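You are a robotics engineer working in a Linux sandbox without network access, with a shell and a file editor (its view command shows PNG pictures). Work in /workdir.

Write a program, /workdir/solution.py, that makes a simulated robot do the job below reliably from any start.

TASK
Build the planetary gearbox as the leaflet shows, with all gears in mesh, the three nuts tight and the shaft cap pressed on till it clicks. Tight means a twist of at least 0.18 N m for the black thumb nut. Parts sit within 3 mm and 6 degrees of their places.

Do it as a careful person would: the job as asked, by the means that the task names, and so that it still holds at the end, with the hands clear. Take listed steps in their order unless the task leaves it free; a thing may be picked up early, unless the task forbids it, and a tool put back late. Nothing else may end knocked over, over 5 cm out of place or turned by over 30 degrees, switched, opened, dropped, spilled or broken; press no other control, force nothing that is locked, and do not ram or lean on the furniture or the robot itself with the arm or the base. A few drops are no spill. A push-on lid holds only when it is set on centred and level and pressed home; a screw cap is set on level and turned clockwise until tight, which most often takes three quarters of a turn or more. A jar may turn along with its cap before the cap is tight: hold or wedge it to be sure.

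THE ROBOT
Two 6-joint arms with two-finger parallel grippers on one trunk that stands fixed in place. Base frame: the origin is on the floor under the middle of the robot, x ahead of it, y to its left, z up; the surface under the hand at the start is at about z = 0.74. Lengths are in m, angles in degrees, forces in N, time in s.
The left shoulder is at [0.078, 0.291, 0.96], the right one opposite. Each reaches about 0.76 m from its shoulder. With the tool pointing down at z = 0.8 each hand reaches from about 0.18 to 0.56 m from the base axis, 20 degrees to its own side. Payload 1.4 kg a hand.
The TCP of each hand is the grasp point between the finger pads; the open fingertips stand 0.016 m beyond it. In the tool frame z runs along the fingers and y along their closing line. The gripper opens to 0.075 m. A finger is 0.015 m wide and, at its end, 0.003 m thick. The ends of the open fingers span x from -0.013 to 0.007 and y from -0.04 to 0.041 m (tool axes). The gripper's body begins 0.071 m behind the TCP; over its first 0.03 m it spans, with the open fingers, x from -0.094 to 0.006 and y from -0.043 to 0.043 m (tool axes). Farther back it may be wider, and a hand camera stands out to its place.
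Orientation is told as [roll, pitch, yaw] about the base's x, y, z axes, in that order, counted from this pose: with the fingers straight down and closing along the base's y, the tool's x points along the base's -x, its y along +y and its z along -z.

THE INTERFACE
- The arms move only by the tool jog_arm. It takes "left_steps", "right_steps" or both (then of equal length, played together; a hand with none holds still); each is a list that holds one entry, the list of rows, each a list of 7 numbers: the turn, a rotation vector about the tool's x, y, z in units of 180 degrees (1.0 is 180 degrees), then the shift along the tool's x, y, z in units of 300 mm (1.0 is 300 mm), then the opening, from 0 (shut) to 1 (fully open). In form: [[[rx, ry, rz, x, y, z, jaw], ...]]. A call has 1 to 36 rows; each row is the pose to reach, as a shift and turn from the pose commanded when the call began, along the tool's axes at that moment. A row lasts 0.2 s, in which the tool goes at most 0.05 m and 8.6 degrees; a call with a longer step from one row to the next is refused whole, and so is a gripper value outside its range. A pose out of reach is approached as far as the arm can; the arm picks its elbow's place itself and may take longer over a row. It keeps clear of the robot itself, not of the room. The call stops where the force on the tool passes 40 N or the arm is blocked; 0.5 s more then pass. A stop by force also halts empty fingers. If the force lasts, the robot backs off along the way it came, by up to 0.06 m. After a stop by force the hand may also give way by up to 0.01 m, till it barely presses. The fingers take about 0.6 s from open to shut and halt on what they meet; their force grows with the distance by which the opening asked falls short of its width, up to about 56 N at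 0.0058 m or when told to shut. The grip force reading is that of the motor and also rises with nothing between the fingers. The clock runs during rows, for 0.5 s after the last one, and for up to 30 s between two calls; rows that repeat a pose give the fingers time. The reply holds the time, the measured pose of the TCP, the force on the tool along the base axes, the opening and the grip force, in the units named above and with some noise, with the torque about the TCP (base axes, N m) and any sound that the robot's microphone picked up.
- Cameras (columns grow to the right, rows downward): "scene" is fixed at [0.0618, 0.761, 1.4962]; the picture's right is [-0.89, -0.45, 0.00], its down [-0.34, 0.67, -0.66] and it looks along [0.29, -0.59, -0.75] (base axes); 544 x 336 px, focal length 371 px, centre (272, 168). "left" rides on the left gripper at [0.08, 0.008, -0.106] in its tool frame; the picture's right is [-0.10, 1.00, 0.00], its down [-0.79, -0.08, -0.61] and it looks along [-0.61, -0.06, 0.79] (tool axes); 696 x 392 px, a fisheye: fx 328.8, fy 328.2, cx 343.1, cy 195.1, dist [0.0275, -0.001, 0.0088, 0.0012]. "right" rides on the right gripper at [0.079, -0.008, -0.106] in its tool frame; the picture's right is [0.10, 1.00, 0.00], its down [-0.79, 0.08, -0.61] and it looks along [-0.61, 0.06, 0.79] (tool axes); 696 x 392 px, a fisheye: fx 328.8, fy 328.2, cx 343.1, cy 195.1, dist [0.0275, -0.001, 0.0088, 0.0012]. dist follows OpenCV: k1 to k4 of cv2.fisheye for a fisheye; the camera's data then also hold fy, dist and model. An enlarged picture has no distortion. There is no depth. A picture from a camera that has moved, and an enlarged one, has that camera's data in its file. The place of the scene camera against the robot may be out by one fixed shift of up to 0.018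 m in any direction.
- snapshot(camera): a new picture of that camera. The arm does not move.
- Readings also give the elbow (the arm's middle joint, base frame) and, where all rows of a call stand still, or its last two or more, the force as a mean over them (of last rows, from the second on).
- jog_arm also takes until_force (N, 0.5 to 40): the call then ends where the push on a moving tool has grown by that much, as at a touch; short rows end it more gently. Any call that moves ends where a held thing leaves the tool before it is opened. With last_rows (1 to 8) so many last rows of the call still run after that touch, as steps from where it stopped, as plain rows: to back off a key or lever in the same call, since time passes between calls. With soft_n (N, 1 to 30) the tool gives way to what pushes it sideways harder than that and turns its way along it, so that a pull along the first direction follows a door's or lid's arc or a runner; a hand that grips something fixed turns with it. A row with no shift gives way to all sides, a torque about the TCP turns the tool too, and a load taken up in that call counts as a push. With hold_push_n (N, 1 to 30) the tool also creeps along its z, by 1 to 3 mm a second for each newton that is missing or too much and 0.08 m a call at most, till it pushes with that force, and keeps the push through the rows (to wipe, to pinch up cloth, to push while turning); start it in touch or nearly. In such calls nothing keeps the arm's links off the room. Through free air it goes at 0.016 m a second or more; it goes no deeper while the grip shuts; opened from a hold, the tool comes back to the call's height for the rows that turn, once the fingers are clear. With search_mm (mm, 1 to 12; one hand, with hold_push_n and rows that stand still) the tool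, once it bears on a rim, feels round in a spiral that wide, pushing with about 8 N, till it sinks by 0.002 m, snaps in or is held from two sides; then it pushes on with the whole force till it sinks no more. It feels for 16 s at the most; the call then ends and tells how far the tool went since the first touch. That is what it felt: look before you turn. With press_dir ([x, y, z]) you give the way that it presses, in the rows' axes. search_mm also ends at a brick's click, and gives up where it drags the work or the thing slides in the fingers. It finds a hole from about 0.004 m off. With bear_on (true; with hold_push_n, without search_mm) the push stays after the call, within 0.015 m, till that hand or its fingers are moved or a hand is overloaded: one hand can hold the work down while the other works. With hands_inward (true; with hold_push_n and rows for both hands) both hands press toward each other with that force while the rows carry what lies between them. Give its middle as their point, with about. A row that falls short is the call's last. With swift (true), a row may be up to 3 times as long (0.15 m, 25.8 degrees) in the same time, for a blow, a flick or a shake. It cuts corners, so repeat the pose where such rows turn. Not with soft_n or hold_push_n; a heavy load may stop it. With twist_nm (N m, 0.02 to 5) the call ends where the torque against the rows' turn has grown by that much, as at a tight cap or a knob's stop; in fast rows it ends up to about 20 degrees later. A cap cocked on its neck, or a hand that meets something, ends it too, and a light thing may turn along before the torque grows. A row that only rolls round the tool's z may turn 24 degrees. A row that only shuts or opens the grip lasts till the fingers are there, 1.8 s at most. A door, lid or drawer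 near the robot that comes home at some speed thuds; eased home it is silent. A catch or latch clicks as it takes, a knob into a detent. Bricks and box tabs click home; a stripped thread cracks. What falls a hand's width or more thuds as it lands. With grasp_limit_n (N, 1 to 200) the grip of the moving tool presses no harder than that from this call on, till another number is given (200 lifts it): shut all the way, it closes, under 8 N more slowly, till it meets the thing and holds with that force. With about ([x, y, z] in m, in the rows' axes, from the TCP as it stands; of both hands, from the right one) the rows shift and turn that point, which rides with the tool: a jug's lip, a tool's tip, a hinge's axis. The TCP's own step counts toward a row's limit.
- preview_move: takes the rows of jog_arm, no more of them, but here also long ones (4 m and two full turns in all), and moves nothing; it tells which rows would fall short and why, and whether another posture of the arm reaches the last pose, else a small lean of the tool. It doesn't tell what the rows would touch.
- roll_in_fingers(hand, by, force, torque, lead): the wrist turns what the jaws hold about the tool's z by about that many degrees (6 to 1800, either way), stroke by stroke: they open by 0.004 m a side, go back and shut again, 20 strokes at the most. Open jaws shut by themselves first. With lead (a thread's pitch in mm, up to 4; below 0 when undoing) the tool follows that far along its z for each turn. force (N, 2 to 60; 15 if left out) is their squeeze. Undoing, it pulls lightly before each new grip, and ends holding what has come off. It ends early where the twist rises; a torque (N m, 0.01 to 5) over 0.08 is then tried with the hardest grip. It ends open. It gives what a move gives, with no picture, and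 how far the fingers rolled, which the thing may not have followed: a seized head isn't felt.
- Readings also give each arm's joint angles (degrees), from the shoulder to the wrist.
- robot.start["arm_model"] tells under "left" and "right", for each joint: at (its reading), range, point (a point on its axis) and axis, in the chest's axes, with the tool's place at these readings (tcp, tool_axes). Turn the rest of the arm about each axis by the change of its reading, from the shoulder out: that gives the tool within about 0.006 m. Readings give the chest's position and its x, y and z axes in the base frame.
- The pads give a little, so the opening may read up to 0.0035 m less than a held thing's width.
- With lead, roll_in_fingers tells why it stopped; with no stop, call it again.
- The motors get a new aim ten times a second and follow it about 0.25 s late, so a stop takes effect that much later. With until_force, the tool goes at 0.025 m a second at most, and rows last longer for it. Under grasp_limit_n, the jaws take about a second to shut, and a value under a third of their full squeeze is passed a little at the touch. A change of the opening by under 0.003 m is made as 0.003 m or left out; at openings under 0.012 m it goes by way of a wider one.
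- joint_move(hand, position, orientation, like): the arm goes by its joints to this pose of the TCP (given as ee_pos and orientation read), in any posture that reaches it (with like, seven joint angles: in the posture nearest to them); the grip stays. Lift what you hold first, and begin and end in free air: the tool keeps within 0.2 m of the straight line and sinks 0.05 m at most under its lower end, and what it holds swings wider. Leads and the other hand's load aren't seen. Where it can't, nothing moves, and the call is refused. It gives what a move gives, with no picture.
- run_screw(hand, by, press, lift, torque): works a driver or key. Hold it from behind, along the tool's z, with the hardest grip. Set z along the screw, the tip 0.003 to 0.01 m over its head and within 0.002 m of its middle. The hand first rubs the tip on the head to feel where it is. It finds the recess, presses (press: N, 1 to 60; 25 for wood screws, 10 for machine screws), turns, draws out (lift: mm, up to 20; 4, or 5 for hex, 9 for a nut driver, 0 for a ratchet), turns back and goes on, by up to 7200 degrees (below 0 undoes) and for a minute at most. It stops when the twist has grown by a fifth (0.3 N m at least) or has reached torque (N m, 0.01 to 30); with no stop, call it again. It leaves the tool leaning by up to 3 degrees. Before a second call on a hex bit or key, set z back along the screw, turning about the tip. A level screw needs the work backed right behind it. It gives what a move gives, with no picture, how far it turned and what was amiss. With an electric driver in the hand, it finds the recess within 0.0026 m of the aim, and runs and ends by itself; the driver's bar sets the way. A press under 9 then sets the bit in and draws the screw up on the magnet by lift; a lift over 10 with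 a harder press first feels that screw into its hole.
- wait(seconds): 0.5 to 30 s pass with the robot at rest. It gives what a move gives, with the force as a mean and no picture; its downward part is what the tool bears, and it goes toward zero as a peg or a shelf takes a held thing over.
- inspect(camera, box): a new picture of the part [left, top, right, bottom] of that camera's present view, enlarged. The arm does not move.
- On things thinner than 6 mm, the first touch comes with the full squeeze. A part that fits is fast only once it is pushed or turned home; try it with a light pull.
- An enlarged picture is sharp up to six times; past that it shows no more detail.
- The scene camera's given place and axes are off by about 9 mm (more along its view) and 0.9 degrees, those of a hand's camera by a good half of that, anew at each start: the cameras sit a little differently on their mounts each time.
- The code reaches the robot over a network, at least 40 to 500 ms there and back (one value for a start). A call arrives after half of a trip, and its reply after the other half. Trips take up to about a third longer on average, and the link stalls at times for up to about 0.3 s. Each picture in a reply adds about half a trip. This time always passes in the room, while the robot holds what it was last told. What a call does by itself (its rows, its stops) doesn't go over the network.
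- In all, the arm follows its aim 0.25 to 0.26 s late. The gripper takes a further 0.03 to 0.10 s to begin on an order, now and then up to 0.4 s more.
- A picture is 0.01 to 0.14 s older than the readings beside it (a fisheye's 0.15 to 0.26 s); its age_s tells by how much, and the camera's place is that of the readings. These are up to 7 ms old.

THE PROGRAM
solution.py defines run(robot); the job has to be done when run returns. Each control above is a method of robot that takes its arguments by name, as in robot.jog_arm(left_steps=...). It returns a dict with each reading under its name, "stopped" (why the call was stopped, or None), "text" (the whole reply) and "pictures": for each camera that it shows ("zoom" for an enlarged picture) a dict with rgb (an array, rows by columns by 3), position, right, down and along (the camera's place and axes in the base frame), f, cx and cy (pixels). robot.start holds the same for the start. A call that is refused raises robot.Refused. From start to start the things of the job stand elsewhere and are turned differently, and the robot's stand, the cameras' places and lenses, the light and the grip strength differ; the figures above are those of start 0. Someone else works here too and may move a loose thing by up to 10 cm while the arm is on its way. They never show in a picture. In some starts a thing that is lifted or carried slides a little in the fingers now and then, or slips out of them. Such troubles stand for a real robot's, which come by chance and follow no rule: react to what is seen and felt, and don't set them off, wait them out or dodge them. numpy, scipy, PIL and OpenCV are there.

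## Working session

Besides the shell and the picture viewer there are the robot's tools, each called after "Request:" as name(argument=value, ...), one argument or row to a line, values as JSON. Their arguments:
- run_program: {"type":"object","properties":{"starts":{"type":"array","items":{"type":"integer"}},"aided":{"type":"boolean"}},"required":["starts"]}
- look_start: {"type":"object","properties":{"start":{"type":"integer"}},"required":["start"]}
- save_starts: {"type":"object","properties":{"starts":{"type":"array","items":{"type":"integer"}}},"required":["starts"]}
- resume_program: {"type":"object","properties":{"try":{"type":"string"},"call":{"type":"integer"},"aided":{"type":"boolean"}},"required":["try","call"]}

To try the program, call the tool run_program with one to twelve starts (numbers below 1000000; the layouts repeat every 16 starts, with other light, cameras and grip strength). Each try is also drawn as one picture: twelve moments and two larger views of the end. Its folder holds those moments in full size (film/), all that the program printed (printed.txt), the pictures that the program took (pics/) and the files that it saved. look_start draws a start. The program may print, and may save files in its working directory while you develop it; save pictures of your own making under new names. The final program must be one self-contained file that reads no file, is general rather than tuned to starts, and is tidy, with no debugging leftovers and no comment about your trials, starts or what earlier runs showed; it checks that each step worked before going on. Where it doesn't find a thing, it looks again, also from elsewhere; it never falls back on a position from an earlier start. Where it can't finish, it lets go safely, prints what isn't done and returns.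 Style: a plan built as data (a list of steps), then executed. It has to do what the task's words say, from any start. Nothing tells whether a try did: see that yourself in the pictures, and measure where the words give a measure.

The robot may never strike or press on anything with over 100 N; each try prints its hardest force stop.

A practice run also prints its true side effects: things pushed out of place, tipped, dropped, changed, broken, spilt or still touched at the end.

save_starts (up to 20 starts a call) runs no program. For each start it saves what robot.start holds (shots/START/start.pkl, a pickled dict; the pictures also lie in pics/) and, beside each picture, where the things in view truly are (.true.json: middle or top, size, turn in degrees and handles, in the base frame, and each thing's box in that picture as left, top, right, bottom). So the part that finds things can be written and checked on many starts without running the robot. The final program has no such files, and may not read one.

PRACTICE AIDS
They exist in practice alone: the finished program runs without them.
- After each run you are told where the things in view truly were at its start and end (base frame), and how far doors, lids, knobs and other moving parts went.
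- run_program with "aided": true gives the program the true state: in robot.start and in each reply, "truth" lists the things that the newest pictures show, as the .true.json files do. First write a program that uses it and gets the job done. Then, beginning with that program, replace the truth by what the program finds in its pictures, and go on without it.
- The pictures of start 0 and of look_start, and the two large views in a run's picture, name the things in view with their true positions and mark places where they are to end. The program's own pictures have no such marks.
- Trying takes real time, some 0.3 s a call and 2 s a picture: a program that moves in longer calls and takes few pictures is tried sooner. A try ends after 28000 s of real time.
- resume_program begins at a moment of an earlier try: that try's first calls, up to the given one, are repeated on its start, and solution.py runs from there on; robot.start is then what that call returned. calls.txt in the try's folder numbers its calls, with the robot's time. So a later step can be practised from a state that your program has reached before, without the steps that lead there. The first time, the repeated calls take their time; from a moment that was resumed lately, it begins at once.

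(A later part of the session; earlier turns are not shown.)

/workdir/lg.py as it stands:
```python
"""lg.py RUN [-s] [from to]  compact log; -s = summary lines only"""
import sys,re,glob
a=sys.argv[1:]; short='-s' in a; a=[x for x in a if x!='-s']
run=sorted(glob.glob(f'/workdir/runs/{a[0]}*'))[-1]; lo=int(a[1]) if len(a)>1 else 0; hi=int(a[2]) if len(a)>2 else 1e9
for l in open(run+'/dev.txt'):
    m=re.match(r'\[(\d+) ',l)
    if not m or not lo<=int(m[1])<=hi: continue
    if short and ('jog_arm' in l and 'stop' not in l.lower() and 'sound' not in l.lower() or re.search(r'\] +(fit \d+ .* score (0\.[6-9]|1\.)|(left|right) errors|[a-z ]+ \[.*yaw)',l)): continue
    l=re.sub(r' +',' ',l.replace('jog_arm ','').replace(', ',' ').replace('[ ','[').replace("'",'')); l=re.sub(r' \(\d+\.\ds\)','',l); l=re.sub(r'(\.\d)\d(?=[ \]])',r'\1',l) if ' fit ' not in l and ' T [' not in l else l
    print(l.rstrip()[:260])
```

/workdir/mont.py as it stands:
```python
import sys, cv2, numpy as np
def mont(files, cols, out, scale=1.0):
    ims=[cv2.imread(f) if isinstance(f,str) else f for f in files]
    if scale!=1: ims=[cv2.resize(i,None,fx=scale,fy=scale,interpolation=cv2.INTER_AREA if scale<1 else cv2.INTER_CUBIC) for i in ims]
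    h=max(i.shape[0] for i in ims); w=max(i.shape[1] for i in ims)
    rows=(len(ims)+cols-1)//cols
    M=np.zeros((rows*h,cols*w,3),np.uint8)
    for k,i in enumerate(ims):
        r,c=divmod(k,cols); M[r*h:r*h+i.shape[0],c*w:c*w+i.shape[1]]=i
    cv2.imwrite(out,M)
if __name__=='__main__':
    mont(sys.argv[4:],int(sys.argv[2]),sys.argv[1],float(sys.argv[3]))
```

Request:
run_program(
  starts=[123,128,125],
)

```text
start 123: the program ran to its end; ended at 2431 s after 1112 calls; force stops 0; side effects: none; picture: runs/045_start123/film.png
truly, at the start (base frame, m): gearbox base middle [0.416, 0.053, 0.795], turned -95.0 degrees; red planet carrier middle [0.304, 0.283, 0.758], turned -80.0 degrees; yellow planet carrier middle [0.474, 0.291, 0.767], turned -105.0 degrees; ring gear middle [0.322, 0.443, 0.758], turned -118.0 degrees; planet gear middle [0.287, -0.11, 0.753], turned -90.0 degrees; planet gear middle [0.287, -0.178, 0.753], turned -73.0 degrees; planet gear middle [0.287, -0.246, 0.753], turned -56.0 degrees; ring gear middle [0.471, 0.456, 0.758], turned -90.0 degrees; planet gear middle [0.355, -0.114, 0.753], turned -81.0 degrees; planet gear middle [0.355, -0.182, 0.753], turned -64.0 degrees; planet gear middle [0.355, -0.25, 0.753], turned -47.0 degrees; sun gear middle [0.29, -0.32, 0.767], turned -90.0 degrees; gearbox bridge middle [0.462, -0.285, 0.748], turned -82.0 degrees; crank handle middle [0.495, -0.127, 0.76], turned 161.0 degrees; white spacer middle [0.366, 0.352, 0.749], turned -90.0 degrees; white spacer middle [0.388, 0.304, 0.749], turned -90.0 degrees
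truly, at the end (base frame, m): gearbox base middle [0.329, 0.049, 0.795], turned -107.0 degrees; yellow planet carrier middle [0.327, 0.056, 0.787], turned -167.0 degrees; ring gear middle [0.327, 0.056, 0.806], turned 13.0 degrees; planet gear middle [0.351, 0.069, 0.773], turned -137.0 degrees; planet gear middle [0.322, 0.078, 0.801], turned -76.0 degrees; planet gear middle [0.307, 0.028, 0.801], turned 73.0 degrees; ring gear middle [0.324, 0.043, 0.778], turned 133.0 degrees; planet gear middle [0.336, 0.019, 0.773], turned -75.0 degrees; planet gear middle [0.358, 0.04, 0.801], turned -168.0 degrees; sun gear middle [0.329, 0.049, 0.815], turned -135.0 degrees; gearbox bridge middle [0.326, 0.064, 0.824], turned 13.0 degrees; crank handle middle [0.314, 0.053, 0.844], turned 165.0 degrees; white spacer middle [0.389, 0.031, 0.759], turned 103.0 degrees; black thumb nut middle [0.315, 0.109, 0.835], turned -169.0 degrees; black thumb nut middle [0.389, 0.031, 0.835], turned 153.0 degrees; black thumb nut middle [0.284, 0.007, 0.835], turned -134.0 degrees
743 the cap on the shaft : the grip on the cap missed
751 the cap on the shaft : the grip on the cap missed
759 the cap on the shaft : the grip on the cap missed
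767 the cap on the shaft : the grip on the cap missed
773 the cap on the shaft : the cap doesn't lie as it did
782 the cap on the shaft : the cap has slipped from the fingers
971 the cap on the shaft : a cap isn't to be found
steps done 26 of 26 cpu 357

start 128: the program ran to its end; ended at 1660 s after 694 calls; force stops 0; side effects: none; picture: runs/045_start128/film.png
truly, at the start (base frame, m): gearbox base middle [0.459, 0.153, 0.795], turned -80.0 degrees; red planet carrier middle [0.34, 0.321, 0.758], turned -81.0 degrees; yellow planet carrier middle [0.511, 0.327, 0.767], turned -106.0 degrees; ring gear middle [0.36, 0.48, 0.758], turned -119.0 degrees; planet gear middle [0.337, -0.01, 0.753], turned -90.0 degrees; planet gear middle [0.337, -0.078, 0.753], turned -73.0 degrees; planet gear middle [0.337, -0.146, 0.753], turned -56.0 degrees; ring gear middle [0.509, 0.492, 0.758], turned -91.0 degrees; planet gear middle [0.405, -0.014, 0.753], turned -81.0 degrees; planet gear middle [0.405, -0.082, 0.753], turned -64.0 degrees; planet gear middle [0.405, -0.15, 0.753], turned -47.0 degrees; sun gear middle [0.34, -0.22, 0.767], turned -90.0 degrees; gearbox bridge middle [0.512, -0.185, 0.748], turned -82.0 degrees; crank handle middle [0.551, -0.073, 0.76], turned -148.0 degrees; white spacer middle [0.404, 0.389, 0.749], turned -91.0 degrees; white spacer middle [0.425, 0.341, 0.749], turned -91.0 degrees
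truly, at the end (base frame, m): gearbox base middle [0.385, 0.15, 0.795], turned -88.0 degrees; red planet carrier middle [0.389, 0.144, 0.768], turned 43.0 degrees; yellow planet carrier middle [0.379, 0.155, 0.787], turned -133.0 degrees; ring gear middle [0.381, 0.143, 0.778], turned 152.0 degrees; planet gear middle [0.405, 0.128, 0.773], turned -49.0 degrees; planet gear middle [0.393, 0.179, 0.773], turned -110.0 degrees; planet gear middle [0.377, 0.121, 0.801], turned -85.0 degrees; ring gear middle [0.381, 0.143, 0.806], turned 152.0 degrees; planet gear middle [0.355, 0.143, 0.773], turned -19.0 degrees; planet gear middle [0.362, 0.171, 0.801], turned -27.0 degrees; planet gear middle [0.413, 0.158, 0.801], turned 35.0 degrees; sun gear middle [0.384, 0.15, 0.815], turned -123.0 degrees; gearbox bridge middle [0.4, 0.151, 0.824], turned -88.0 degrees; crank handle middle [0.367, 0.15, 0.844], turned 178.0 degrees; white spacer middle [0.352, 0.202, 0.759], turned -77.0 degrees; white spacer middle [0.355, 0.095, 0.759], turned -71.0 degrees
637 the crank : the crank isn't seen where it was
steps done 26 of 26 cpu 295

start 125: the program ran to its end; ended at 1991 s after 742 calls; force stops 0; side effects: none; picture: runs/045_start125/film.png
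truly, at the start (base frame, m): gearbox base middle [0.441, 0.083, 0.795], turned 0.0 degrees; red planet carrier middle [0.338, 0.303, 0.758], turned -81.0 degrees; yellow planet carrier middle [0.508, 0.307, 0.767], turned -106.0 degrees; ring gear middle [0.36, 0.462, 0.758], turned -119.0 degrees; planet gear middle [0.337, -0.06, 0.753], turned -90.0 degrees; planet gear middle [0.337, -0.128, 0.753], turned -73.0 degrees; planet gear middle [0.337, -0.196, 0.753], turned -56.0 degrees; ring gear middle [0.509, 0.472, 0.758], turned -91.0 degrees; planet gear middle [0.405, -0.064, 0.753], turned -81.0 degrees; planet gear middle [0.405, -0.132, 0.753], turned -64.0 degrees; planet gear middle [0.405, -0.2, 0.753], turned -47.0 degrees; sun gear middle [0.34, -0.27, 0.767], turned -90.0 degrees; gearbox bridge middle [0.512, -0.235, 0.748], turned -82.0 degrees; crank handle middle [0.547, -0.098, 0.76], turned -35.0 degrees; white spacer middle [0.402, 0.371, 0.749], turned -91.0 degrees; white spacer middle [0.423, 0.322, 0.749], turned -91.0 degrees
truly, at the end (base frame, m): gearbox base middle [0.375, 0.09, 0.795], turned 14.0 degrees; red planet carrier middle [0.375, 0.083, 0.768], turned -1.0 degrees; yellow planet carrier middle [0.373, 0.097, 0.787], turned -162.0 degrees; ring gear middle [0.373, 0.098, 0.806], turned 13.0 degrees; planet gear middle [0.35, 0.105, 0.773], turned -109.0 degrees; planet gear middle [0.405, 0.083, 0.801], turned 5.0 degrees; planet gear middle [0.367, 0.118, 0.801], turned -55.0 degrees; ring gear middle [0.383, 0.088, 0.778], turned -107.0 degrees; planet gear middle [0.402, 0.105, 0.773], turned -17.0 degrees; planet gear middle [0.356, 0.068, 0.801], turned -116.0 degrees; sun gear middle [0.376, 0.09, 0.815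], turned -119.0 degrees; gearbox bridge middle [0.372, 0.105, 0.824], turned 13.0 degrees; crank handle middle [0.392, 0.089, 0.844], turned 0.0 degrees; white spacer middle [0.361, 0.15, 0.759], turned -101.0 degrees; white spacer middle [0.33, 0.047, 0.759], turned -93.0 degrees; white spacer middle [0.435, 0.073, 0.759], turned -53.0 degrees
steps done 26 of 26 cpu 328
```

```bash
cd /workdir; grep -n "cap" runs/045_start123/dev.txt | grep -v STEP | head -8 | cut -c1-220; grep -n "errors\|sizes" runs/045_start123/dev.txt | cut -c1-330; python lg.py 045_start123 733 790 | cut -c1-230
```

```text
35:[18 20s] fit 10 r cap score 0.28 n 339 d [  5.49   8.78   0.16   0.14   0.05 -28.63] at [ 616.01 -155.52  742.66] yaw -28.6 (0.1s)
135:[52 78s] fit 52 l cap score 0.59 n 348 d [ 18.64  -9.91 -31.6    0.33  -0.1   21.78] at [424.25 247.24 710.9 ] yaw 21.8 (0.1s)
140:[53 78s] fit 55 l cap score 0.68 n 357 d [ 21.44  -3.11 -44.68   0.09   0.02  16.13] at [383.29 351.27 697.82] yaw 16.1 (0.1s)
145:[54 78s] fit 58 l cap score 0.65 n 348 d [ 20.57  -7.28 -38.44   0.32   0.01  10.68] at [406.53 298.26 704.06] yaw 10.7 (0.2s)
194:[78 143s] fit 69 l cap score 0.58 n 343 d [ 21.58 -16.37  -6.18  -0.1    0.36  -7.93] at [681.72 103.04 736.32] yaw -7.9 (0.1s)
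196:[78 143s] fit 70 l cap score 0.87 n 341 d [ 51.86   5.27 -43.35  -0.4   -0.3   -1.42] at [733.82 101.1  699.15] yaw -9.4 (0.1s)
206:[83 151s] fit 73 r cap score 0.76 n 305 d [ 5.9   1.11 -3.51  0.04 -0.23  8.46] at [ 624.69 -263.39  738.99] yaw -0.9 (0.1s)
208:[83 151s] fit 74 r cap score 0.75 n 307 d [-0.04  0.01 -3.46  0.02 -0.24 -0.06] at [ 624.66 -263.38  739.04] yaw -0.9 (0.1s)
229:[92 166s] left errors [ 1.98  1.07  1.05 -0.11 -0.84  0.01  0.01  0.83  0.3   1.53 -0.95  2.02  0.67  0.35] sd [3.8  3.83 2.08 0.16 0.24 0.37 0.28 0.26 0.42 0.38 0.18 0.4  0.27 0.77] mount [ -2.84  -3.79 -10.48   0.41   0.27   0.15] [0.72 0.56 0.49 0.14 0.23 0.31]
230:[92 166s] right errors [ 2.87 -0.9  -0.77  0.3  -0.69  0.05  0.02  0.63  0.34  0.92 -0.72  1.93  0.8   0.67] sd [3.78 3.75 1.78 0.17 0.27 0.36 0.27 0.29 0.38 0.33 0.16 0.44 0.23 0.86] mount [ 2.22  0.44  1.41  0.18 -0.31 -0.05] [0.74 0.56 0.49 0.15 0.24 0.31]
252:[92 166s] sizes {'base': 0.02, 'spacer': -0.01, 'red carrier': -0.02, 'yellow carrier': 0.06, 'ring': -0.02, 'planet': 0.04, 'sun': -0.03, 'bridge': 0.05, 'nut': -0.14, 'crank': 0.03, 'cap': 0.51, 'tray': 0.0, 'snag': 0.0}
2544:[1111 2427s] left errors [ 1.95  0.61  0.81  0.07 -1.    0.09  0.03  1.11  0.14  1.56 -0.85  2.    0.9   0.98] sd [2.91 2.83 0.95 0.09 0.11 0.33 0.27 0.14 0.11 0.11 0.07 0.19 0.11 0.37] mount [ -2.8   -4.05 -10.4    0.38   0.26   0.02] [0.42 0.36 0.37 0.04 0.13 0.16]
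2545:[1111 2427s] right errors [ 2.18 -0.33  0.34  0.11 -1.07  0.07  0.03  1.05  0.28  0.79 -0.79  1.3   0.48  1.26] sd [2.99 2.83 0.9  0.09 0.11 0.33 0.27 0.14 0.11 0.09 0.06 0.21 0.13 0.28] mount [ 2.55  0.63  1.09  0.29 -0.44  0.43] [0.41 0.36 0.36 0.03 0.14 0.17]
2561:[1111 2427s] sizes {'base': -0.0, 'spacer': -0.01, 'red carrier': 0.04, 'yellow carrier': -0.01, 'ring': -0.01, 'planet': 0.02, 'sun': -0.07, 'bridge': 0.05, 'nut': -0.12, 'crank': 0.01, 'cap': 0.11, 'tray': 0.0, 'snag': 0.0}
[733 1622s] crept [0.4 1.2 -0.0 -0.0 -0.1 0.0]
[733 1622s] fit 419 r base score 0.77 n 1284 d [0.2 0.25 -0.02 0.13 -0.08 -0.03] at [326.52 52.38 739.54] yaw -16.5
[733 1622s] fit 420 r sun score 0.55 n 173 d [0.21 -0.55 0.59 0.21 0.68 0.12] at [326.07 51.51 792.2 ] yaw -46.4
[733 1622s] fit 421 r sun score 0.56 n 170 d [0.22 -0.56 0.57 0.23 0.68 0.21] at [326.06 51.5 792.18] yaw -46.3
[733 1622s] fit 422 r crank score 0.86 n 336 d [-0.03 -0.11 -0.05 -0.02 -0.02 0.15] at [325.63 51.67 843.67] yaw 163.8
[733 1622s] miss [0.7 0.3 0.1 0.1 0. 0.1]
[734 1626s] right 9 {until_force: 28} [293.7 62.2 864.7] [-0.6 -11.8 74.8] F [1.8 2.0 0.1] T [-0.07 0.0 0.0] gap 13.5 54.0
[734 1626s] lag [1.6 -0.4 -1.2] [0.0 -0.0 -0.0]
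[734 1626s] lower 3.0 [-1.8 -0.0 -2.2 -0.0 0.0 -0.0]
[735 1626s] crept [0.6 1.1 -0.3 -0.0 -0.1 -0.0]
[735 1626s] fit 423 r base score 0.79 n 1276 d [0.24 -0.42 0.27 0.14 -0.08 -0.05] at [326.4 51.61 739.83] yaw -16.6
[735 1626s] fit 424 r sun score 0.72 n 175 d [0.27 -0.66 0.62 -0.1 -0.38 1.72] at [325.92 50.89 792.2 ] yaw -44.7
[735 1626s] fit 425 r crank score 0.88 n 309 d [0.09 0.11 0.23 -0.19 0.06 0.12] at [326.53 50.93 828.59] yaw 163.7
[735 1626s] entered [-0.3 0.3 -1.9 -0.4 -0.0 -1.4]
[736 1629s] right 3 {until_force: 28} [293.9 61.4 864.4] [-0.5 -11.7 76.1] F [-3.6 -2.6 0.4] T [0.0 -0.09 -0.04] gap 13.5 54.2
[736 1629s] lower 0.0 [-1.9 -0.3 0.6 -0.1 -0.0 -0.2]
[737 1630s] right 1 [293.8 60.4 863.3] [-0.4 -11.7 76.0] F [0.4 1.5 0.8] T [-0.02 -0.01 -0.07] gap 22.4 0.0
[738 1632s] right 5 [296.2 58.5 890. ] [-0.5 -11.6 76.0] F [0.2 0.0 -1.3] T [0.0 0.02 -0.05] gap 22.4 0.1
[738 1632s] lag [2.2 -1.3 -3.2] [-0.1 -0.0 -0.0]
[739 1632s] crept [0.7 1.0 -0.3 -0.0 -0.1 -0.0]
[739 1632s] fit 426 r base score 0.77 n 1374 d [0.25 0.43 0.26 0.16 -0.05 0. ] at [326.54 52.06 739.82] yaw -16.5
[739 1632s] fit 427 r sun score 0.64 n 206 d [0.34 -0.33 1.16 -0.32 0.37 -0.29] at [326.26 50.99 792.7 ] yaw -45.1
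[739 1632s] fit 428 r sun score 0.63 n 207 d [0.34 -0.32 1.16 -0.32 0.36 -0.33] at [326.26 50.99 792.7 ] yaw -45.1
[739 1632s] fit 429 r crank score 0.78 n 378 d [0.09 -0.04 0.92 -0.06 0.25 2.06] at [326.47 51.46 828.48] yaw 167.0
[739 1632s] sits crank [-0.0 -0.2 0.3 -0.0 0.1 -0. ]
[739 1632s] STEP 24 the cap on the shaft
[739 1632s] WAY (right 28 34) cost 2.2 None
[740 1640s] right 22 [615.2 -260.9 804.9] [-0.6 -29.8 -14.8] F [-0.2 -0.5 1.3] T [0.0 0.02 0.0] gap 34.4 0.0
[740 1640s] lag [-0.6 1.1 0.2] [0.3 -0.0 0.0]
[741 1640s] crept [-0.4 0.2 0.4 -0.0 -0.0 -0.0]
[741 1640s] fit 430 r cap score 0.85 n 334 d [6.85 -1.2 -8.99 0.14 0.46 0.23] at [623.31 -261.08 739.83] yaw -0.6
[742 1643s] right 8 {until_force: 30} [615.5 -262.4 768.7] [-1.1 -29.5 -14.7] F [-2.9 -0.5 1.1] T [0.01 0.02 0.0] gap 34.4 0.0
[742 1643s] lag [-0.2 -1.0 0.1] [-0.0 0.0 -0.3]
[743 1644s] right 1 [615.6 -262.4 769.5] [-1.2 -29.6 -14.3] F [-0.5 0.2 0.4] T [0.01 -0.01 -0.01] gap 0.0 37.7
[743 1644s] TROUBLE Trouble(the grip on the cap missed)
[743 1644s] STEP 24 the cap on the shaft 1
[744 1645s] right 1 [615.6 -262.2 769.6] [-1.2 -29.6 -14.3] F [-0.1 0.3 1.2] T [-0.02 -0.03 0.0] gap 8.0 0.0
[745 1649s] right 13 [616.7 -261.4 893.2] [-1.1 -29.6 -14.2] F [-2.3 -0.7 -1.1] T [-0.02 -0.02 0.02] gap 8.0 0.0
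[745 1649s] lag [1.5 0.7 0.8] [0.0 -0.0 0.1]
[746 1653s] right 16 [324.2 62.5 898. ] [-0.1 -1.3 54.0] F [-4.3 -4.0 -0.6] T [0.02 -0.04 0.0] gap 8.0 0.1
[746 1653s] lag [2.0 2.6 -0.6] [-0.1 -0.0 -0.1]
[747 1653s] crept [0.8 0.7 0.3 -0.0 -0.0 -0.0]
[747 1653s] fit 431 r base score 0.84 n 1073 d [-0.16 -0.19 -0.58 0.14 -0.04 0.05] at [326.02 51.54 739.05] yaw -16.5
[747 1653s] WAY (right 28 34) cost 2.2 None
[748 1660s] right 20 [615.1 -267.7 802.1] [-2.0 -29.2 16.3] F [0.4 -0.1 0.8] T [-0.02 0.01 0.04] gap 34.0 0.1
[748 1660s] lag [-1.4 -3.5 1.0] [-0.1 0.0 0.1]
[749 1660s] crept [0.6 0.4 -0.0 -0.0 -0. -0.0]
[749 1660s] fit 432 r cap score 0.87 n 336 d [8.33 -1.83 -6.08 -0.02 0.38 -0.55] at [625.65 -261.75 740.56] yaw -1.2
[750 1663s] right 8 {until_force: 30} [617.9 -267.4 769.5] [-1.8 -29.1 15.6] F [0.3 -1.1 1.4] T [0.0 0.03 0.02] gap 34.0 0.1
[750 1663s] lag [-0.4 0.8 0.9] [-0.0 0.0 0.1]
[751 1664s] right 1 [617.3 -268.4 768.4] [-1.9 -29.1 15.6] F [1.3 0.9 -0.1] T [-0.01 0.01 0.0] gap 0.0 41.7
[751 1664s] TROUBLE Trouble(the grip on the cap missed)
[751 1664s] STEP 24 the cap on the shaft 2
[752 1666s] right 1 [617.2 -268.4 768.3] [-1.9 -29.0 15.6] F [-0.1 -0.2 1.4] T [-0.02 0.03 -0.02] gap 8.0 0.1
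[753 1669s] right 13 [618. -268.1 889.9] [-1.9 -29.1 15.6] F [-2.6 -0.4 -0.7] T [0.0 -0.04 -0.02] gap 8.0 0.1
[753 1669s] lag [1.2 0.1 -2.4 ] [0.0 -0.1 0. ]
[754 1673s] right 16 [322.8 61.3 898.4] [0.2 -1.4 54.1] F [-6.6 -9.5 -1.2] T [0.06 0.02 0.01] gap 8.0 0.1
[754 1673s] lag [0.7 1.6 -0.3] [0.0 0.1 -0.0]
[755 1673s] crept [0.4 0.8 -0.2 -0.0 -0.1 -0.0]
[755 1673s] fit 433 r base score 0.82 n 1120 d [-0.22 0.37 -0.41 0.16 -0.04 0.03] at [325.96 51.91 739.22] yaw -16.5
[755 1673s] WAY (right 28 34) cost 3.8 (DETOUR right 28 array([351.1 -109.9 743.3 ]) np.float64(3.75))
[756 1687s] right 20 [620.7 -267.3 802.6] [-2.1 -29.3 15.6] F [-4.8 0.0 0.8] T [-0.04 0.04 0.0] gap 34.0 0.1
[756 1687s] lag [2.2 0.5 1.5] [-0.2 -0.1 -0.0]
[757 1687s] crept [0.2 0.0 0.0 -0.0 0.0 -0.0]
[757 1687s] fit 434 r cap score 0.87 n 335 d [20.1 2.16 -5.94 0.04 0.14 -1.07] at [639.31 -261.93 740.46] yaw -2.2
[758 1691s] right 9 {until_force: 30} [629.9 -268.9 769.6] [-1.8 -28.9 14.6] F [-4.3 0.1 1.7] T [-0.01 -0.01 0.04] gap 34.0 0.1
[758 1691s] lag [-1.4 -0.6 1.0] [-0.1 0.2 0.2 ]
[759 1692s] right 1 [629.8 -268.8 769.5] [-1.8 -28.8 14.3] F [0.1 -0.5 0.2] T [-0.01 0.04 0.03] gap 0.0 41.9
[759 1692s] TROUBLE Trouble(the grip on the cap missed)
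[759 1692s] STEP 24 the cap on the shaft 3
[760 1693s] right 1 [629.7 -269.2 768.2] [-1.6 -29.1 14.3] F [0.7 0.8 1.2] T [0.0 0.04 -0.03] gap 8.0 0.1
[761 1696s] right 13 [628.1 -270.1 892.3] [-1.7 -29.4 14.3] F [-5.4 0.2 -1.3] T [-0.02 -0.04 -0.02] gap 8.0 0.0
[761 1696s] lag [-1.1 -1.0 -0.0] [-0.0 -0.3 -0.0]
[762 1700s] right 16 [318.6 58.5 901.2] [0.3 -1.4 54.3] F [-3.3 -4.0 -1.1] T [0.04 0.01 0.03] gap 8.0 0.0
[762 1700s] lag [-3.3 -1.1 2.4] [0.1 0.2 0.1]
[763 1700s] crept [0.8 0.9 -0.1 -0.0 -0.1 -0.0]
[763 1700s] fit 435 r base score 0.82 n 1152 d [-0.19 0.34 -0.29 0.18 -0.09 0.02] at [325.9 51.86 739.35] yaw -16.5
[763 1700s] WAY (right 36 34) cost 4.7 (DETOUR right 36 array([351.1 -109.9 743.3 ]) np.float64(4.694444444444444))
[764 1715s] right 22 [628.4 -265.7 802.6] [-0.7 -37.7 -31.5] F [-0.4 0.0 1.3] T [-0.03 0.07 0.0] gap 34.0 0.1
[764 1715s] lag [-1.2 -2.5 1.2 ] [-0.0 -0.1 -0.1]
[765 1715s] crept [-0.4 0.3 0.5 0. 0.0 -0.0]
[765 1715s] fit 436 r cap score 0.88 n 336 d [9.46 2.83 -5.85 0.02 -0.04 -1.62] at [641.78 -261.37 740.43] yaw -3.8
[766 1718s] right 8 {until_force: 30} [633.5 -256.7 767.6] [-0.9 -37.3 -32.5] F [0.9 1.0 1.1] T [0.01 0.08 0.01] gap 34.0 0.0
[766 1718s] lag [0.9 0.7 -0.3] [-0.0 0.2 0.3]
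[767 1720s] right 1 [634. -256.2 768. ] [-0.7 -37.4 -32.9] F [-4.8 -0.8 2.2] T [-0.01 -0.01 0.05] gap 0.0 41.9
[767 1720s] TROUBLE Trouble(the grip on the cap missed)
[767 1720s] STEP 24 the cap on the shaft 4
[768 1721s] right 1 [634.1 -256.5 768. ] [-0.6 -37.4 -32.9] F [-0.7 -0.4 0.9] T [-0.01 0.0 0.0] gap 8.0 0.0
[769 1724s] right 13 [635.6 -255. 891.8] [-0.4 -37.5 -33.0] F [-4.6 -1.6 -0.5] T [0.04 -0.03 0.05] gap 8.0 0.0
[769 1724s] lag [1.9 1.6 -1.3] [0.0 -0.1 0.0]
[770 1729s] right 18 [323.5 59.4 902.8] [0.1 -1.6 54.0] F [-3.0 -4.5 -0.9] T [-0.01 -0.01 -0.03] gap 8.0 0.0
[770 1729s] lag [1.6 -0.2 3.9] [0.2 -0.0 -0.1]
[771 1729s] crept [0.8 1.1 0.0 -0.0 -0.0 -0.0]
[771 1729s] fit 437 r base score 0.82 n 1147 d [-0.11 0.23 -0.31 0.13 -0.05 0.03] at [325.84 51.71 739.34] yaw -16.5
[771 1729s] WAY (right 36 34) cost 4.7 (DETOUR right 36 array([351.1 -109.9 743.3 ]) np.float64(4.694959221622334))
[772 1742s] right 20 [636.4 -265.4 798.2] [-2.7 -36.3 43.6] F [0.7 0.2 1.6] T [-0.01 0.03 -0.03] gap 34.0 0.0
[772 1742s] lag [1.7 0.0 -1.4] [-0.2 0.1 0.0]
[773 1742s] crept [0.6 0.6 -0.5 -0.0 -0.0 -0.0]
[773 1742s] fit 438 r cap score 0.88 n 336 d [12.85 -9.22 -5.05 0.02 -0.07 -2.91] at [647.49 -268.23 740.53] yaw -6.8
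[773 1742s] TROUBLE Trouble("the cap doesnt lie as it did")
[773 1742s] STEP 24 the cap on the shaft 5
[774 1746s] right 10 [634.9 -266.7 892.3] [-2.9 -36.4 43.6] F [-5.6 0.8 -0.4] T [0.01 0.01 -0.01] gap 34.0 0.0
[774 1746s] lag [-0.0 -1.4 0.1] [-0.1 -0.1 -0.1]
[775 1750s] right 16 [321.4 61.8 900.8] [0.2 -1.4 54.6] F [-0.6 -2.6 0.0] T [0.03 0.01 0.02] gap 34.0 0.1
[775 1750s] lag [-0.4 2.2 1.9] [0.1 0.1 0.4]
[776 1750s] crept [0.8 0.7 0.0 -0.1 -0.0 -0.0]
[776 1750s] fit 439 r base score 0.83 n 1100 d [0.15 0.22 -0.5 0.14 -0.06 -0.01] at [326.01 51.61 739.17] yaw -16.5
[776 1750s] WAY (right 36 34) cost 6.2 (DETOUR right 36 array([351.1 -109.9 743.3 ]) np.float64(6.194444444444444))
[777 1764s] right 21 [636.3 -274.9 799.7] [-1.3 -37.2 -5.5] F [-5.4 0.1 1.5] T [0.02 -0.01 0.01] gap 34.0 0.0
[777 1764s] lag [-3.0 -0.1 -0.4] [0.2 0.3 -0.0]
[778 1764s] crept [-0.2 -0.0 0.2 -0.0 -0.0 -0.0]
[778 1764s] fit 440 r cap score 0.90 n 334 d [5. 4.32 -4.58 0.02 -0.11 0.54] at [647.82 -268.31 740.54] yaw -6.2
[779 1767s] right 8 {until_force: 30} [638.7 -271.7 765. ] [-1.6 -37.4 -4.9] F [-2.3 0.0 1.5] T [0.0 0.01 -0.02] gap 34.0 0.1
[779 1767s] lag [-1.3 -0.7 -1.3 ] [-0.0 0.0 -0.1]
[780 1768s] right 1 [638.9 -271.7 765.2] [-1.6 -37.5 -4.9] F [-0.6 0.6 1.7] T [0.05 0.07 -0.01] gap 16.5 54.0
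[781 1772s] right 12 [638.4 -272.9 883. ] [-1.6 -37.4 -5.0] F [-1.2 0.4 -2.9] T [0.01 -0.01 0.02] gap 16.1 53.7
[781 1772s] lag [-0.1 -1.2 -1.9] [0.0 0.1 -0.1 ]
[782 1776s] right 18 [345.9 -111.1 885.1] [-0.2 -37.2 0.7] F [-0.3 -0.3 1.3] T [-0.01 0.01 -0.01] gap 0.0 41.0 stopped in row 18 (right hand): the held thing left the tool; the commanded pose is now the measured one
[782 1776s] TROUBLE Trouble(the cap has slipped from the fingers)
[782 1776s] STEP 24 the cap on the shaft 6
[783 1777s] right 1 [345.8 -110.8 885.3] [-0.1 -37.2 0.7] F [0.1 -0.5 0.2] T [0.0 -0.01 0.01] gap 8.0 0.2
[784 1778s] right 3 [345.1 -110.6 894. ] [-0.1 -37.2 0.8] F [0.8 -0.8 -1.9] T [0.01 0.0 0.05] gap 8.0 0.1
[785 1782s] right 14 [323.8 60.8 900.2] [-0.2 -1.9 53.7] F [-3.0 -4.6 -0.6] T [0.03 -0.01 -0.03] gap 8.0 0.2
[785 1782s] lag [2.0 1.2 1.3] [0.2 -0.4 -0.4]
[786 1782s] crept [0.9 0.7 -0.0 -0.0 -0.0 -0.0]
[786 1782s] fit 441 r base score 0.82 n 1102 d [-1.75 0.87 -0.43 0.13 -0.01 0.23] at [324.3 52.74 739.32] yaw -16.3
[787 1786s] right 13 [278.3 -113.8 955.3] [0.1 -10.7 11.6] F [1.5 2.6 0.5] T [0.02 0.0 -0.01] gap 8.0 0.1
[787 1786s] lag [-0.4 1.1 -0.0] [-0.2 0.5 0.4]
[788 1786s] crept [0.1 0.2 0.3 -0.0 -0.0 -0.0]
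[789 1789s] right 6 [307.4 -55.7 956.2] [0.6 -11.2 12.7] F [-2.6 -2.0 -0.6] T [0.03 -0.01 0.0] gap 8.0 0.0
[789 1789s] lag [-1.6 -0.7 0.2 ] [0.2 0.1 0.2]
[790 1789s] crept [0.2 0.2 -0.0 -0.1 -0.0 -0.0]
```

```bash
cd /workdir; sed -n 185,232p runs/045_start123/dev.txt | grep -v "crept\|lag" | cut -c1-200; sed -n 233,252p runs/045_start123/dev.txt | grep cap; F=runs/045_start123/fits; python mont.py /tmp/f.png 4 0.5 $F/0069* $F/0070* $F/0073* $F/0430*; grep -c . runs/045_start123/dev.txt; grep "sizes" runs/04[0-5]*/dev.txt runs/03[5-9]*/dev.txt | grep -o "'cap': [-0-9.]*" | awk '{printf "%s ",$2}'
```

```text
[74 134s] fit 68 r base score 0.81 n 1201 d [-4.64  5.63  0.47  0.53  0.34  0.24] at [408.43  60.53 740.8 ] yaw -5.1 (0.5s)
[75 140s]    jog_arm right 17  [ 270.6 -445.   967.5] [-1.8, -1.6, -28.0] F [0.1, -0.4, 0.1] T [-0.03, -0.01, -0.01] gap 75.0 0.0 
[76 143s]    jog_arm left 13  [368.2 102.5 959.1] [-2.6, -11.5, -5.8] F [0.5, -0.6, 0.2] T [-0.01, -0.02, -0.01] gap 75.0 0.0 
[78 143s] fit 69 l cap score 0.58 n 343 d [ 21.58 -16.37  -6.18  -0.1    0.36  -7.93] at [681.72 103.04 736.32] yaw -7.9 (0.1s)
[78 143s] colour white 40 0.21 0.74
[78 143s] fit 70 l cap score 0.87 n 341 d [ 51.86   5.27 -43.35  -0.4   -0.3   -1.42] at [733.82 101.1  699.15] yaw -9.4 (0.1s)
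[79 148s]    jog_arm left 12  [275.  441.8 964.7] [-0.2, -2.2, 32.3] F [2.7, 1.7, 1.8] T [-0.01, 0.03, -0.03] gap 75.0 0.1 
[80 151s]    jog_arm right 13  [ 469.1 -177.1  952.9] [-0.8, -11.4, 6.1] F [1.5, 0.2, 0.2] T [-0.01, -0.01, -0.03] gap 75.0 0.1 
[82 151s] fit 71 r sun score 0.27 n 632 d [-3.64 20.59 -9.43  0.06  0.03  2.92] at [705.9  -74.46 733.07] yaw 2.9 (0.3s)
[83 151s] fit 72 r sun score 0.17 n 610 d [-16.93   6.63  -0.66  -0.02   0.02 -31.07] at [ 592.35 -254.09  741.84] yaw -31.1 (0.2s)
[83 151s] fit 73 r cap score 0.76 n 305 d [ 5.9   1.11 -3.51  0.04 -0.23  8.46] at [ 624.69 -263.39  738.99] yaw -0.9 (0.1s)
[83 151s] colour white 50 0.14 1.13
[83 151s] fit 74 r cap score 0.75 n 307 d [-0.04  0.01 -3.46  0.02 -0.24 -0.06] at [ 624.66 -263.38  739.04] yaw -0.9 (0.1s)
[84 151s] fit 75 r sun score 0.07 n 625 d [ 26.31 -29.05   6.32  -0.02  -0.1  -19.67] at [ 672.11 -408.1   748.82] yaw -19.7 (0.3s)
[85 158s]    jog_arm right 12  [ 268.8 -444.7  970.7] [-1.7, -1.4, -28.1] F [-0.9, 0.3, -1.2] T [-0.06, -0.03, -0.02] gap 75.0 0.0 
[86 160s]    jog_arm left 9  [454.6 404.  959.6] [-0.7, -12.2, 6.5] F [-3.5, -1.1, -1.4] T [0.04, -0.03, 0.01] gap 75.0 0.1 
[88 164s]    jog_arm left 8  [277.4 437.9 959.2] [-0.4, -1.8, 31.5] F [3.0, 1.1, 1.1] T [0.0, 0.04, -0.02] gap 75.0 0.0 
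[89 166s]    jog_arm right 9  [ 300.  -274.8  957.4] [-1.2, -11.5, 3.2] F [2.6, 1.1, 1.2] T [0.04, 0.02, 0.0] gap 75.0 0.1 
[91 166s] fit 76 r planet score 0.78 n 621 d [ 1.74  1.95 -0.63  0.05 -0.03  3.94] at [ 283.87 -243.22  741.87] yaw 3.9 (0.2s)
[91 166s] colour orange 20 0.87 1.24
[91 166s] fit 77 r planet score 0.78 n 621 d [ 0.    0.   -0.64  0.05 -0.03  0.  ] at [ 283.87 -243.22  741.86] yaw 3.9 (0.2s)
[92 166s] fit 78 r sun score 0.82 n 635 d [-5.37  2.98  1.34  0.08  0.38  0.01] at [ 286.21 -317.31  743.84] yaw 0.0 (0.3s)
[92 166s] colour white 44 0.16 1.18
[92 166s] fit 79 r sun score 0.82 n 635 d [-0.    0.    1.35  0.08  0.37  0.  ] at [ 286.2  -317.31  743.85] yaw 0.0 (0.2s)
[92 166s] left errors [ 1.98  1.07  1.05 -0.11 -0.84  0.01  0.01  0.83  0.3   1.53 -0.95  2.02  0.67  0.35] sd [3.8  3.83 2.08 0.16 0.24 0.37 0.28 0.26 0.42 0.38 0.18 0.4  0.27 0.77] mount [ -2.84  -3
[92 166s] right errors [ 2.87 -0.9  -0.77  0.3  -0.69  0.05  0.02  0.63  0.34  0.92 -0.72  1.93  0.8   0.67] sd [3.78 3.75 1.78 0.17 0.27 0.36 0.27 0.29 0.38 0.33 0.16 0.44 0.23 0.86] mount [ 2.22  0.
[92 166s]   bridge [ 443.73 -283.09  742.01] yaw 8.1 [3.8  3.52 0.79 0.14 0.13 0.34]
[92 166s]   crank [ 506.63 -127.56  742.25] yaw 161.5 [3.53 3.7  0.81 0.16 0.15 0.37]
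[92 166s]   cap [ 615.77 -260.77  748.35] yaw -0.9 [4.2  4.07 2.04 0.19 0.19 3.65]
[92 166s] sizes {'base': 0.02, 'spacer': -0.01, 'red carrier': -0.02, 'yellow carrier': 0.06, 'ring': -0.02, 'planet': 0.04, 'sun': -0.03, 'bridge': 0.05, 'nut': -0.14, 'crank': 0.03, 'cap': 0.51, 'tray': 0.0, 'snag': 0.0}
2564
0.01 0.03 -0.14 -0.15 0.02 0.03 0.04 0.05 0.02 0.04 0.04 0.04 -0.14 -0.13 -0.01 -0.03 0.03 -0.03 -0.03 -0.06 0.01 -0.03 0.04 -0.02 0.04 -0.05 -0.0 -0.06 -0.02 -0.05 0.04 -0.05 0.51 0.11 0.04 -0.04 0.02 -0.03 0.01 -0.04 -0.02 -0.04 0.01 -0.05 0.07 0.02 0.0 -0.02 0.02 -0.07 -0.04 -0.03 0.04 -0.01 0.03 -0.05 0.04 -0.03 -0.04 -0.05 0.06 0.05 -0.03 -0.05 0.21 -0.01 0.04 0.04 -0.01 -0.05 -0.0 -0.07 0.04 -0.04 0.03 -0.02 0.04 0.05 0.04 0.03 -0.04 -0.06 0.03 -0.03 0.05 -0.04 0.02 -0.05 -0.03 -0.05 0.0 -0.06 -0.0 -0.04 0.04 -0.05 -0.01 -0.05 0.03 -0.04 -0.04 -0.06 0.04 -0.03 0.04 0.01 -0.05 -0.07 -0.03 -0.07 0.06 -0.05 -0.01 -0.04 -0.0 -0.06 -0.04 -0.07 0.04 -0.01 0.05 -0.02 -0.03 -0.04 0.03 -0.02 0.02 -0.05 -0.04 -0.06 -0.01 -0.06 0.03 -0.01 
```

View /tmp/f.png

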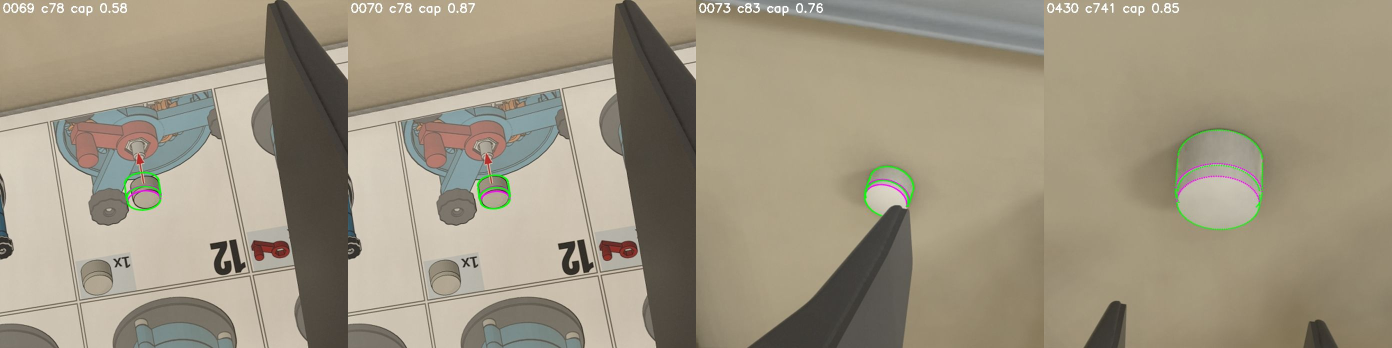

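```bash
cd /workdir; cat src/d_fit.py
```

```text
# ------------------------------------------------------------------ fitting shapes to pictures


class View:
    """A picture without distortion, and the camera's pose when it was taken."""

    def __init__(self, rgb, f, cx, cy, camera):
        self.rgb = np.asarray(rgb, np.float32)
        self.f, self.centre, self.camera = f, np.array([cx, cy]), camera
        grey = self.rgb.mean(2, keepdims=True)
        scale = 1 / max(np.percentile(grey, 85), 40)
        self.signal = cv2.GaussianBlur(np.dstack([grey, self.rgb - grey]) * scale, (0, 0), 1.0)
        self.fields = {}

    def project(self, points):
        p = apply(inverse(self.camera), points)
        return self.f * p[..., :2] / np.maximum(p[..., 2:], 1) + self.centre

    def ray(self, pixel):
        return self.camera[:3, :3] @ np.r_[(np.asarray(pixel) - self.centre) / self.f, 1]

    def on_level(self, pixel, z):
        ray, eye = self.ray(pixel), self.camera[:3, 3]
        return eye + ray * (z - eye[2]) / ray[2]

    def inside(self, pixels, margin=4):
        return ((pixels > margin) & (pixels < np.array(self.rgb.shape[1::-1]) - 1 - margin)).all(-1)

    def scale_at(self, point):
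        """Pixels to the millimetre."""
        return self.f / apply(inverse(self.camera), point)[2]

    def directions(self, shrink):
        """Edge directions (as doubled angles) of the picture made smaller, fading with weak contrast."""
        if shrink not in self.fields:
            small = cv2.GaussianBlur(self.signal, (0, 0), 0.5 * shrink)[::shrink, ::shrink]
            gx, gy = (cv2.Sobel(small, cv2.CV_32F, *d, scale=1 / 8) for d in ((1, 0), (0, 1)))
            c, s = (gx * gx - gy * gy).sum(2), 2 * (gx * gy).sum(2)
            strength = np.hypot(c, s)
            fade = 1 / (np.sqrt(strength + 1e-9) * (np.sqrt(strength) + 0.03))
            self.fields[shrink] = [cv2.GaussianBlur(a * fade, (0, 0), 0.7) for a in (c, s)]
        return self.fields[shrink]


class Outline:
    """The edges of a posed shape that a view should show, less those that other bodies hide."""

    def __init__(self, view, shape, at, others=()):
        eye = view.camera[:3, 3]
        rows = shape.edges(apply(inverse(at), eye))
        world = apply(at, rows[:, :3])
        keep = view.inside(view.project(world))
        for other, other_at in others:
            k = np.flatnonzero(keep)
            keep[k] = ~other.hides(apply(inverse(other_at), world[k]), apply(inverse(other_at), eye))
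        self.view, rows = view, rows[keep]
        self.points, self.along, self.away, self.tone = rows[:, :3], rows[:, 3:6], rows[:, 6:9], rows[:, 10]
        self.weight = np.where(rows[:, 9] > 0, 1.0, 0.35)
        self.place(at)

    def place(self, at):
        self.pixels = self.view.project(apply(at, self.points))
        along, away = (self.view.project(apply(at, self.points + 0.05 * d)) - self.pixels for d in (self.along, self.away))
        self.normals = np.c_[along[:, 1], -along[:, 0]] / (norm(along)[:, None] + 1e-9)
        self.normals *= np.where((away * self.normals).sum(1) < 0, -1, 1)[:, None]

    def slopes(self, at):
        """How far each edge moves across itself, in pixels, for each unit of a nudge of the pose."""
        columns = [self.view.project(apply(nudged(at, 0.01 * e), self.points)) - self.pixels for e in np.eye(6)]
        return np.stack([(c * self.normals).sum(1) for c in columns], 1) / 0.01

    def agreement(self, padded, shrink, span):
        """How well the edges' directions agree with the picture's for every shift of up to span cells."""
        cells = np.round(np.clip(self.pixels, 0, np.array(self.view.rgb.shape[1::-1]) - 1 - shrink) / shrink).astype(int)
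        low, size = cells.min(0), np.ptp(cells, axis=0) + 1
        nx, ny = self.normals.T
        total = 0
        for field, value in zip(padded, (nx * nx - ny * ny, 2 * nx * ny)):
            stencil = np.zeros(size[::-1], np.float32)
            np.add.at(stencil, tuple((cells - low).T[::-1]), value * self.weight / self.weight.sum())
            window = field[low[1] + 1:low[1] + size[1] + 2 * span + 1, low[0] + 1:low[0] + size[0] + 2 * span + 1]
            total = total + cv2.matchTemplate(window, stencil, cv2.TM_CCORR)
        return total

    def peaks(self, reach):
        """Edges of the picture within reach across each edge of the shape: their offsets and strengths."""
        s = np.arange(-reach - 2, reach + 3, dtype=np.float32)
        at = self.pixels[:, None] + s[None, :, None] * self.normals[:, None]
        side = self.normals[:, None, ::-1] * [1.5, -1.5]
        strip = sum(cv2.remap(self.view.signal, (at + k * side).astype(np.float32), None, cv2.INTER_LINEAR,
                              borderMode=cv2.BORDER_REPLICATE) for k in (-1, 0, 1)) / 3
        change = (strip[:, 2:] - strip[:, :-2]) / 2
        g = norm(change)
        a, b, c = g[:, :-2], g[:, 1:-1], g[:, 2:]
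        offset = s[2:-2] + 0.5 * (a - c) / np.minimum(a - 2 * b + c, -1e-9)
        peak = (b >= a) & (b > c)
        strength = np.where(peak, b * b / (b * b + 0.015 ** 2) * (b / b.max(1, keepdims=True).clip(1e-6)) ** 0.5, 0)
        wrong_way = change[:, 1:-1, 0] * self.tone[:, None] > 0
        return np.where(peak, offset, 0), np.where(wrong_way, 0.15 * strength, strength)


class Fit:
    """A pose found in a view, its spread (covariance of a nudge), and the share of edges that agree."""

    def __init__(self, at, spread, score, count):
        self.at, self.spread, self.score, self.count = at, spread, score, count


def spread_of(shift, turn):
    return np.diag(np.r_[np.broadcast_to(shift, 3), np.broadcast_to(turn, 3)].astype(float) ** 2)


def match(offsets, strengths, width):
    """For each edge the offset that it is drawn to, and how sure that is."""
    likely = strengths * np.exp(-0.5 * (offsets / width) ** 2)
    best = likely.argmax(1)[:, None]
    top = np.take_along_axis(likely, best, 1)[:, 0]
    return np.take_along_axis(offsets, best, 1)[:, 0], top * top / (likely.sum(1) + 0.1)


def refine(view, shape, at, prior, spread, others=(), reach=1.5):
    """Pulls a shape's edges onto the picture's from within reach (mm), weighed against a prior pose."""
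    firm = np.linalg.inv(spread)
    scale = view.scale_at(at[:3, 3])
    for width in np.geomspace(max(reach * scale, 2.0), max(0.12 * scale, 0.9), 5):
        outline = Outline(view, shape, at, others)
        count = len(outline.points)
        if count < 20:
            return Fit(prior, spread, 0.0, count)
        for _ in range(3):
            offsets, strengths = outline.peaks(int(2.5 * width + 2))
            offset, sure = match(offsets, strengths, width)
            own_axes = np.kron(np.eye(2), at[:3, :3].T @ prior[:3, :3])
            slopes = outline.slopes(at) @ own_axes
            weight = sure * outline.weight / (0.1 * scale + 0.3) ** 2 * min(0.25, 60 / count)
            information = slopes.T @ (slopes * weight[:, None]) + firm
            step = np.linalg.solve(information, slopes.T @ (weight * offset) - firm @ difference(at, prior))
            at = nudged(at, own_axes @ step)
            outline.place(at)
    near = (strengths * (np.abs(offsets) < max(1.5, 0.25 * scale))).max(1)
    return Fit(at, np.linalg.inv(information), (near * outline.weight).sum() / outline.weight.sum(), count)


def search(view, shape, at, reach, yaws=(0,), others=(), keep=3, depth=0.0):
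    """The likeliest poses among shifts across (reach) and along (depth) the line of sight and turns about the axis."""
    scale = view.scale_at(at[:3, 3])
    shrink = max(1, int(round(scale * np.clip(shape.radius / 30, 0.45, 1.3))))
    span = int(np.ceil(reach * scale / shrink))
    padded = [np.pad(a, span + 1) for a in view.directions(shrink)]
    ray = at[:3, 3] - view.camera[:3, 3]
    step = 1.5 * shrink / scale / shape.radius
    count = int(depth / norm(ray) / step + 0.5)
    found = []
    for yaw in yaws:
        outline = Outline(view, shape, at @ upright((0, 0, 0), yaw), others)
        for farther in step * np.arange(-count, count + 1) if len(outline.points) >= 20 else ():
            trial = shifted(at @ upright((0, 0, 0), yaw), farther * ray)
            outline.place(trial)
            total = outline.agreement(padded, shrink, span)
            tops = np.argwhere(total == cv2.dilate(total, np.ones((7, 7))))
            for y, x in sorted(tops, key=lambda t: -total[tuple(t)])[:keep]:
                across = np.array([x - span, y - span]) * shrink / scale
                found.append((total[y, x], yaw, across, shifted(trial, view.camera[:3, :2] @ across * (1 + farther))))
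    chosen = []
    for _, yaw, across, trial in sorted(found, key=lambda f: -f[0]):
        if len(chosen) < keep and not any(norm(across - a) < 3 and abs(wrap(yaw - y, shape.period or 360)) < 9
                                          for y, a, _ in chosen):
            chosen.append((yaw, across, trial))
    return [trial for _, _, trial in chosen]


def best_fit(view, shape, expected, spread, others=(), most=30.0):
    """The best fit within the spread of an expected pose, searching where that is wide."""
    across, ray = expected[:3, :3].T @ view.camera[:3, :2], apply(inverse(expected), view.camera[:3, 3])
    depth = 2 * np.sqrt(ray @ spread[:3, :3] @ ray) / norm(ray)
    reach = min(3 * np.sqrt(np.linalg.eigvalsh(across.T @ spread[:3, :3] @ across).max()), most)
    turn, step = min(3 * np.sqrt(spread[5, 5]), shape.period / 2), min(7.5, 150 / shape.radius)
    yaws = step * np.arange(-int(turn / step), int(turn / step) + 1)
    starts = [expected] if reach < 10 and turn < 20 else []
    if reach > 2.5 or len(yaws) > 1:
        starts += search(view, shape, expected, reach, yaws, others, 2, depth)
    firm = np.linalg.inv(spread)

    def merit(fit):
        step = difference(fit.at, expected)
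        return fit.score - 0.006 * step @ firm @ step

    fits = [refine(view, shape, at, expected, spread, others, 1.2 + shape.radius * reach / 1200) for at in starts]
    return max(fits, key=merit, default=Fit(expected, spread, 0.0, 0))
```

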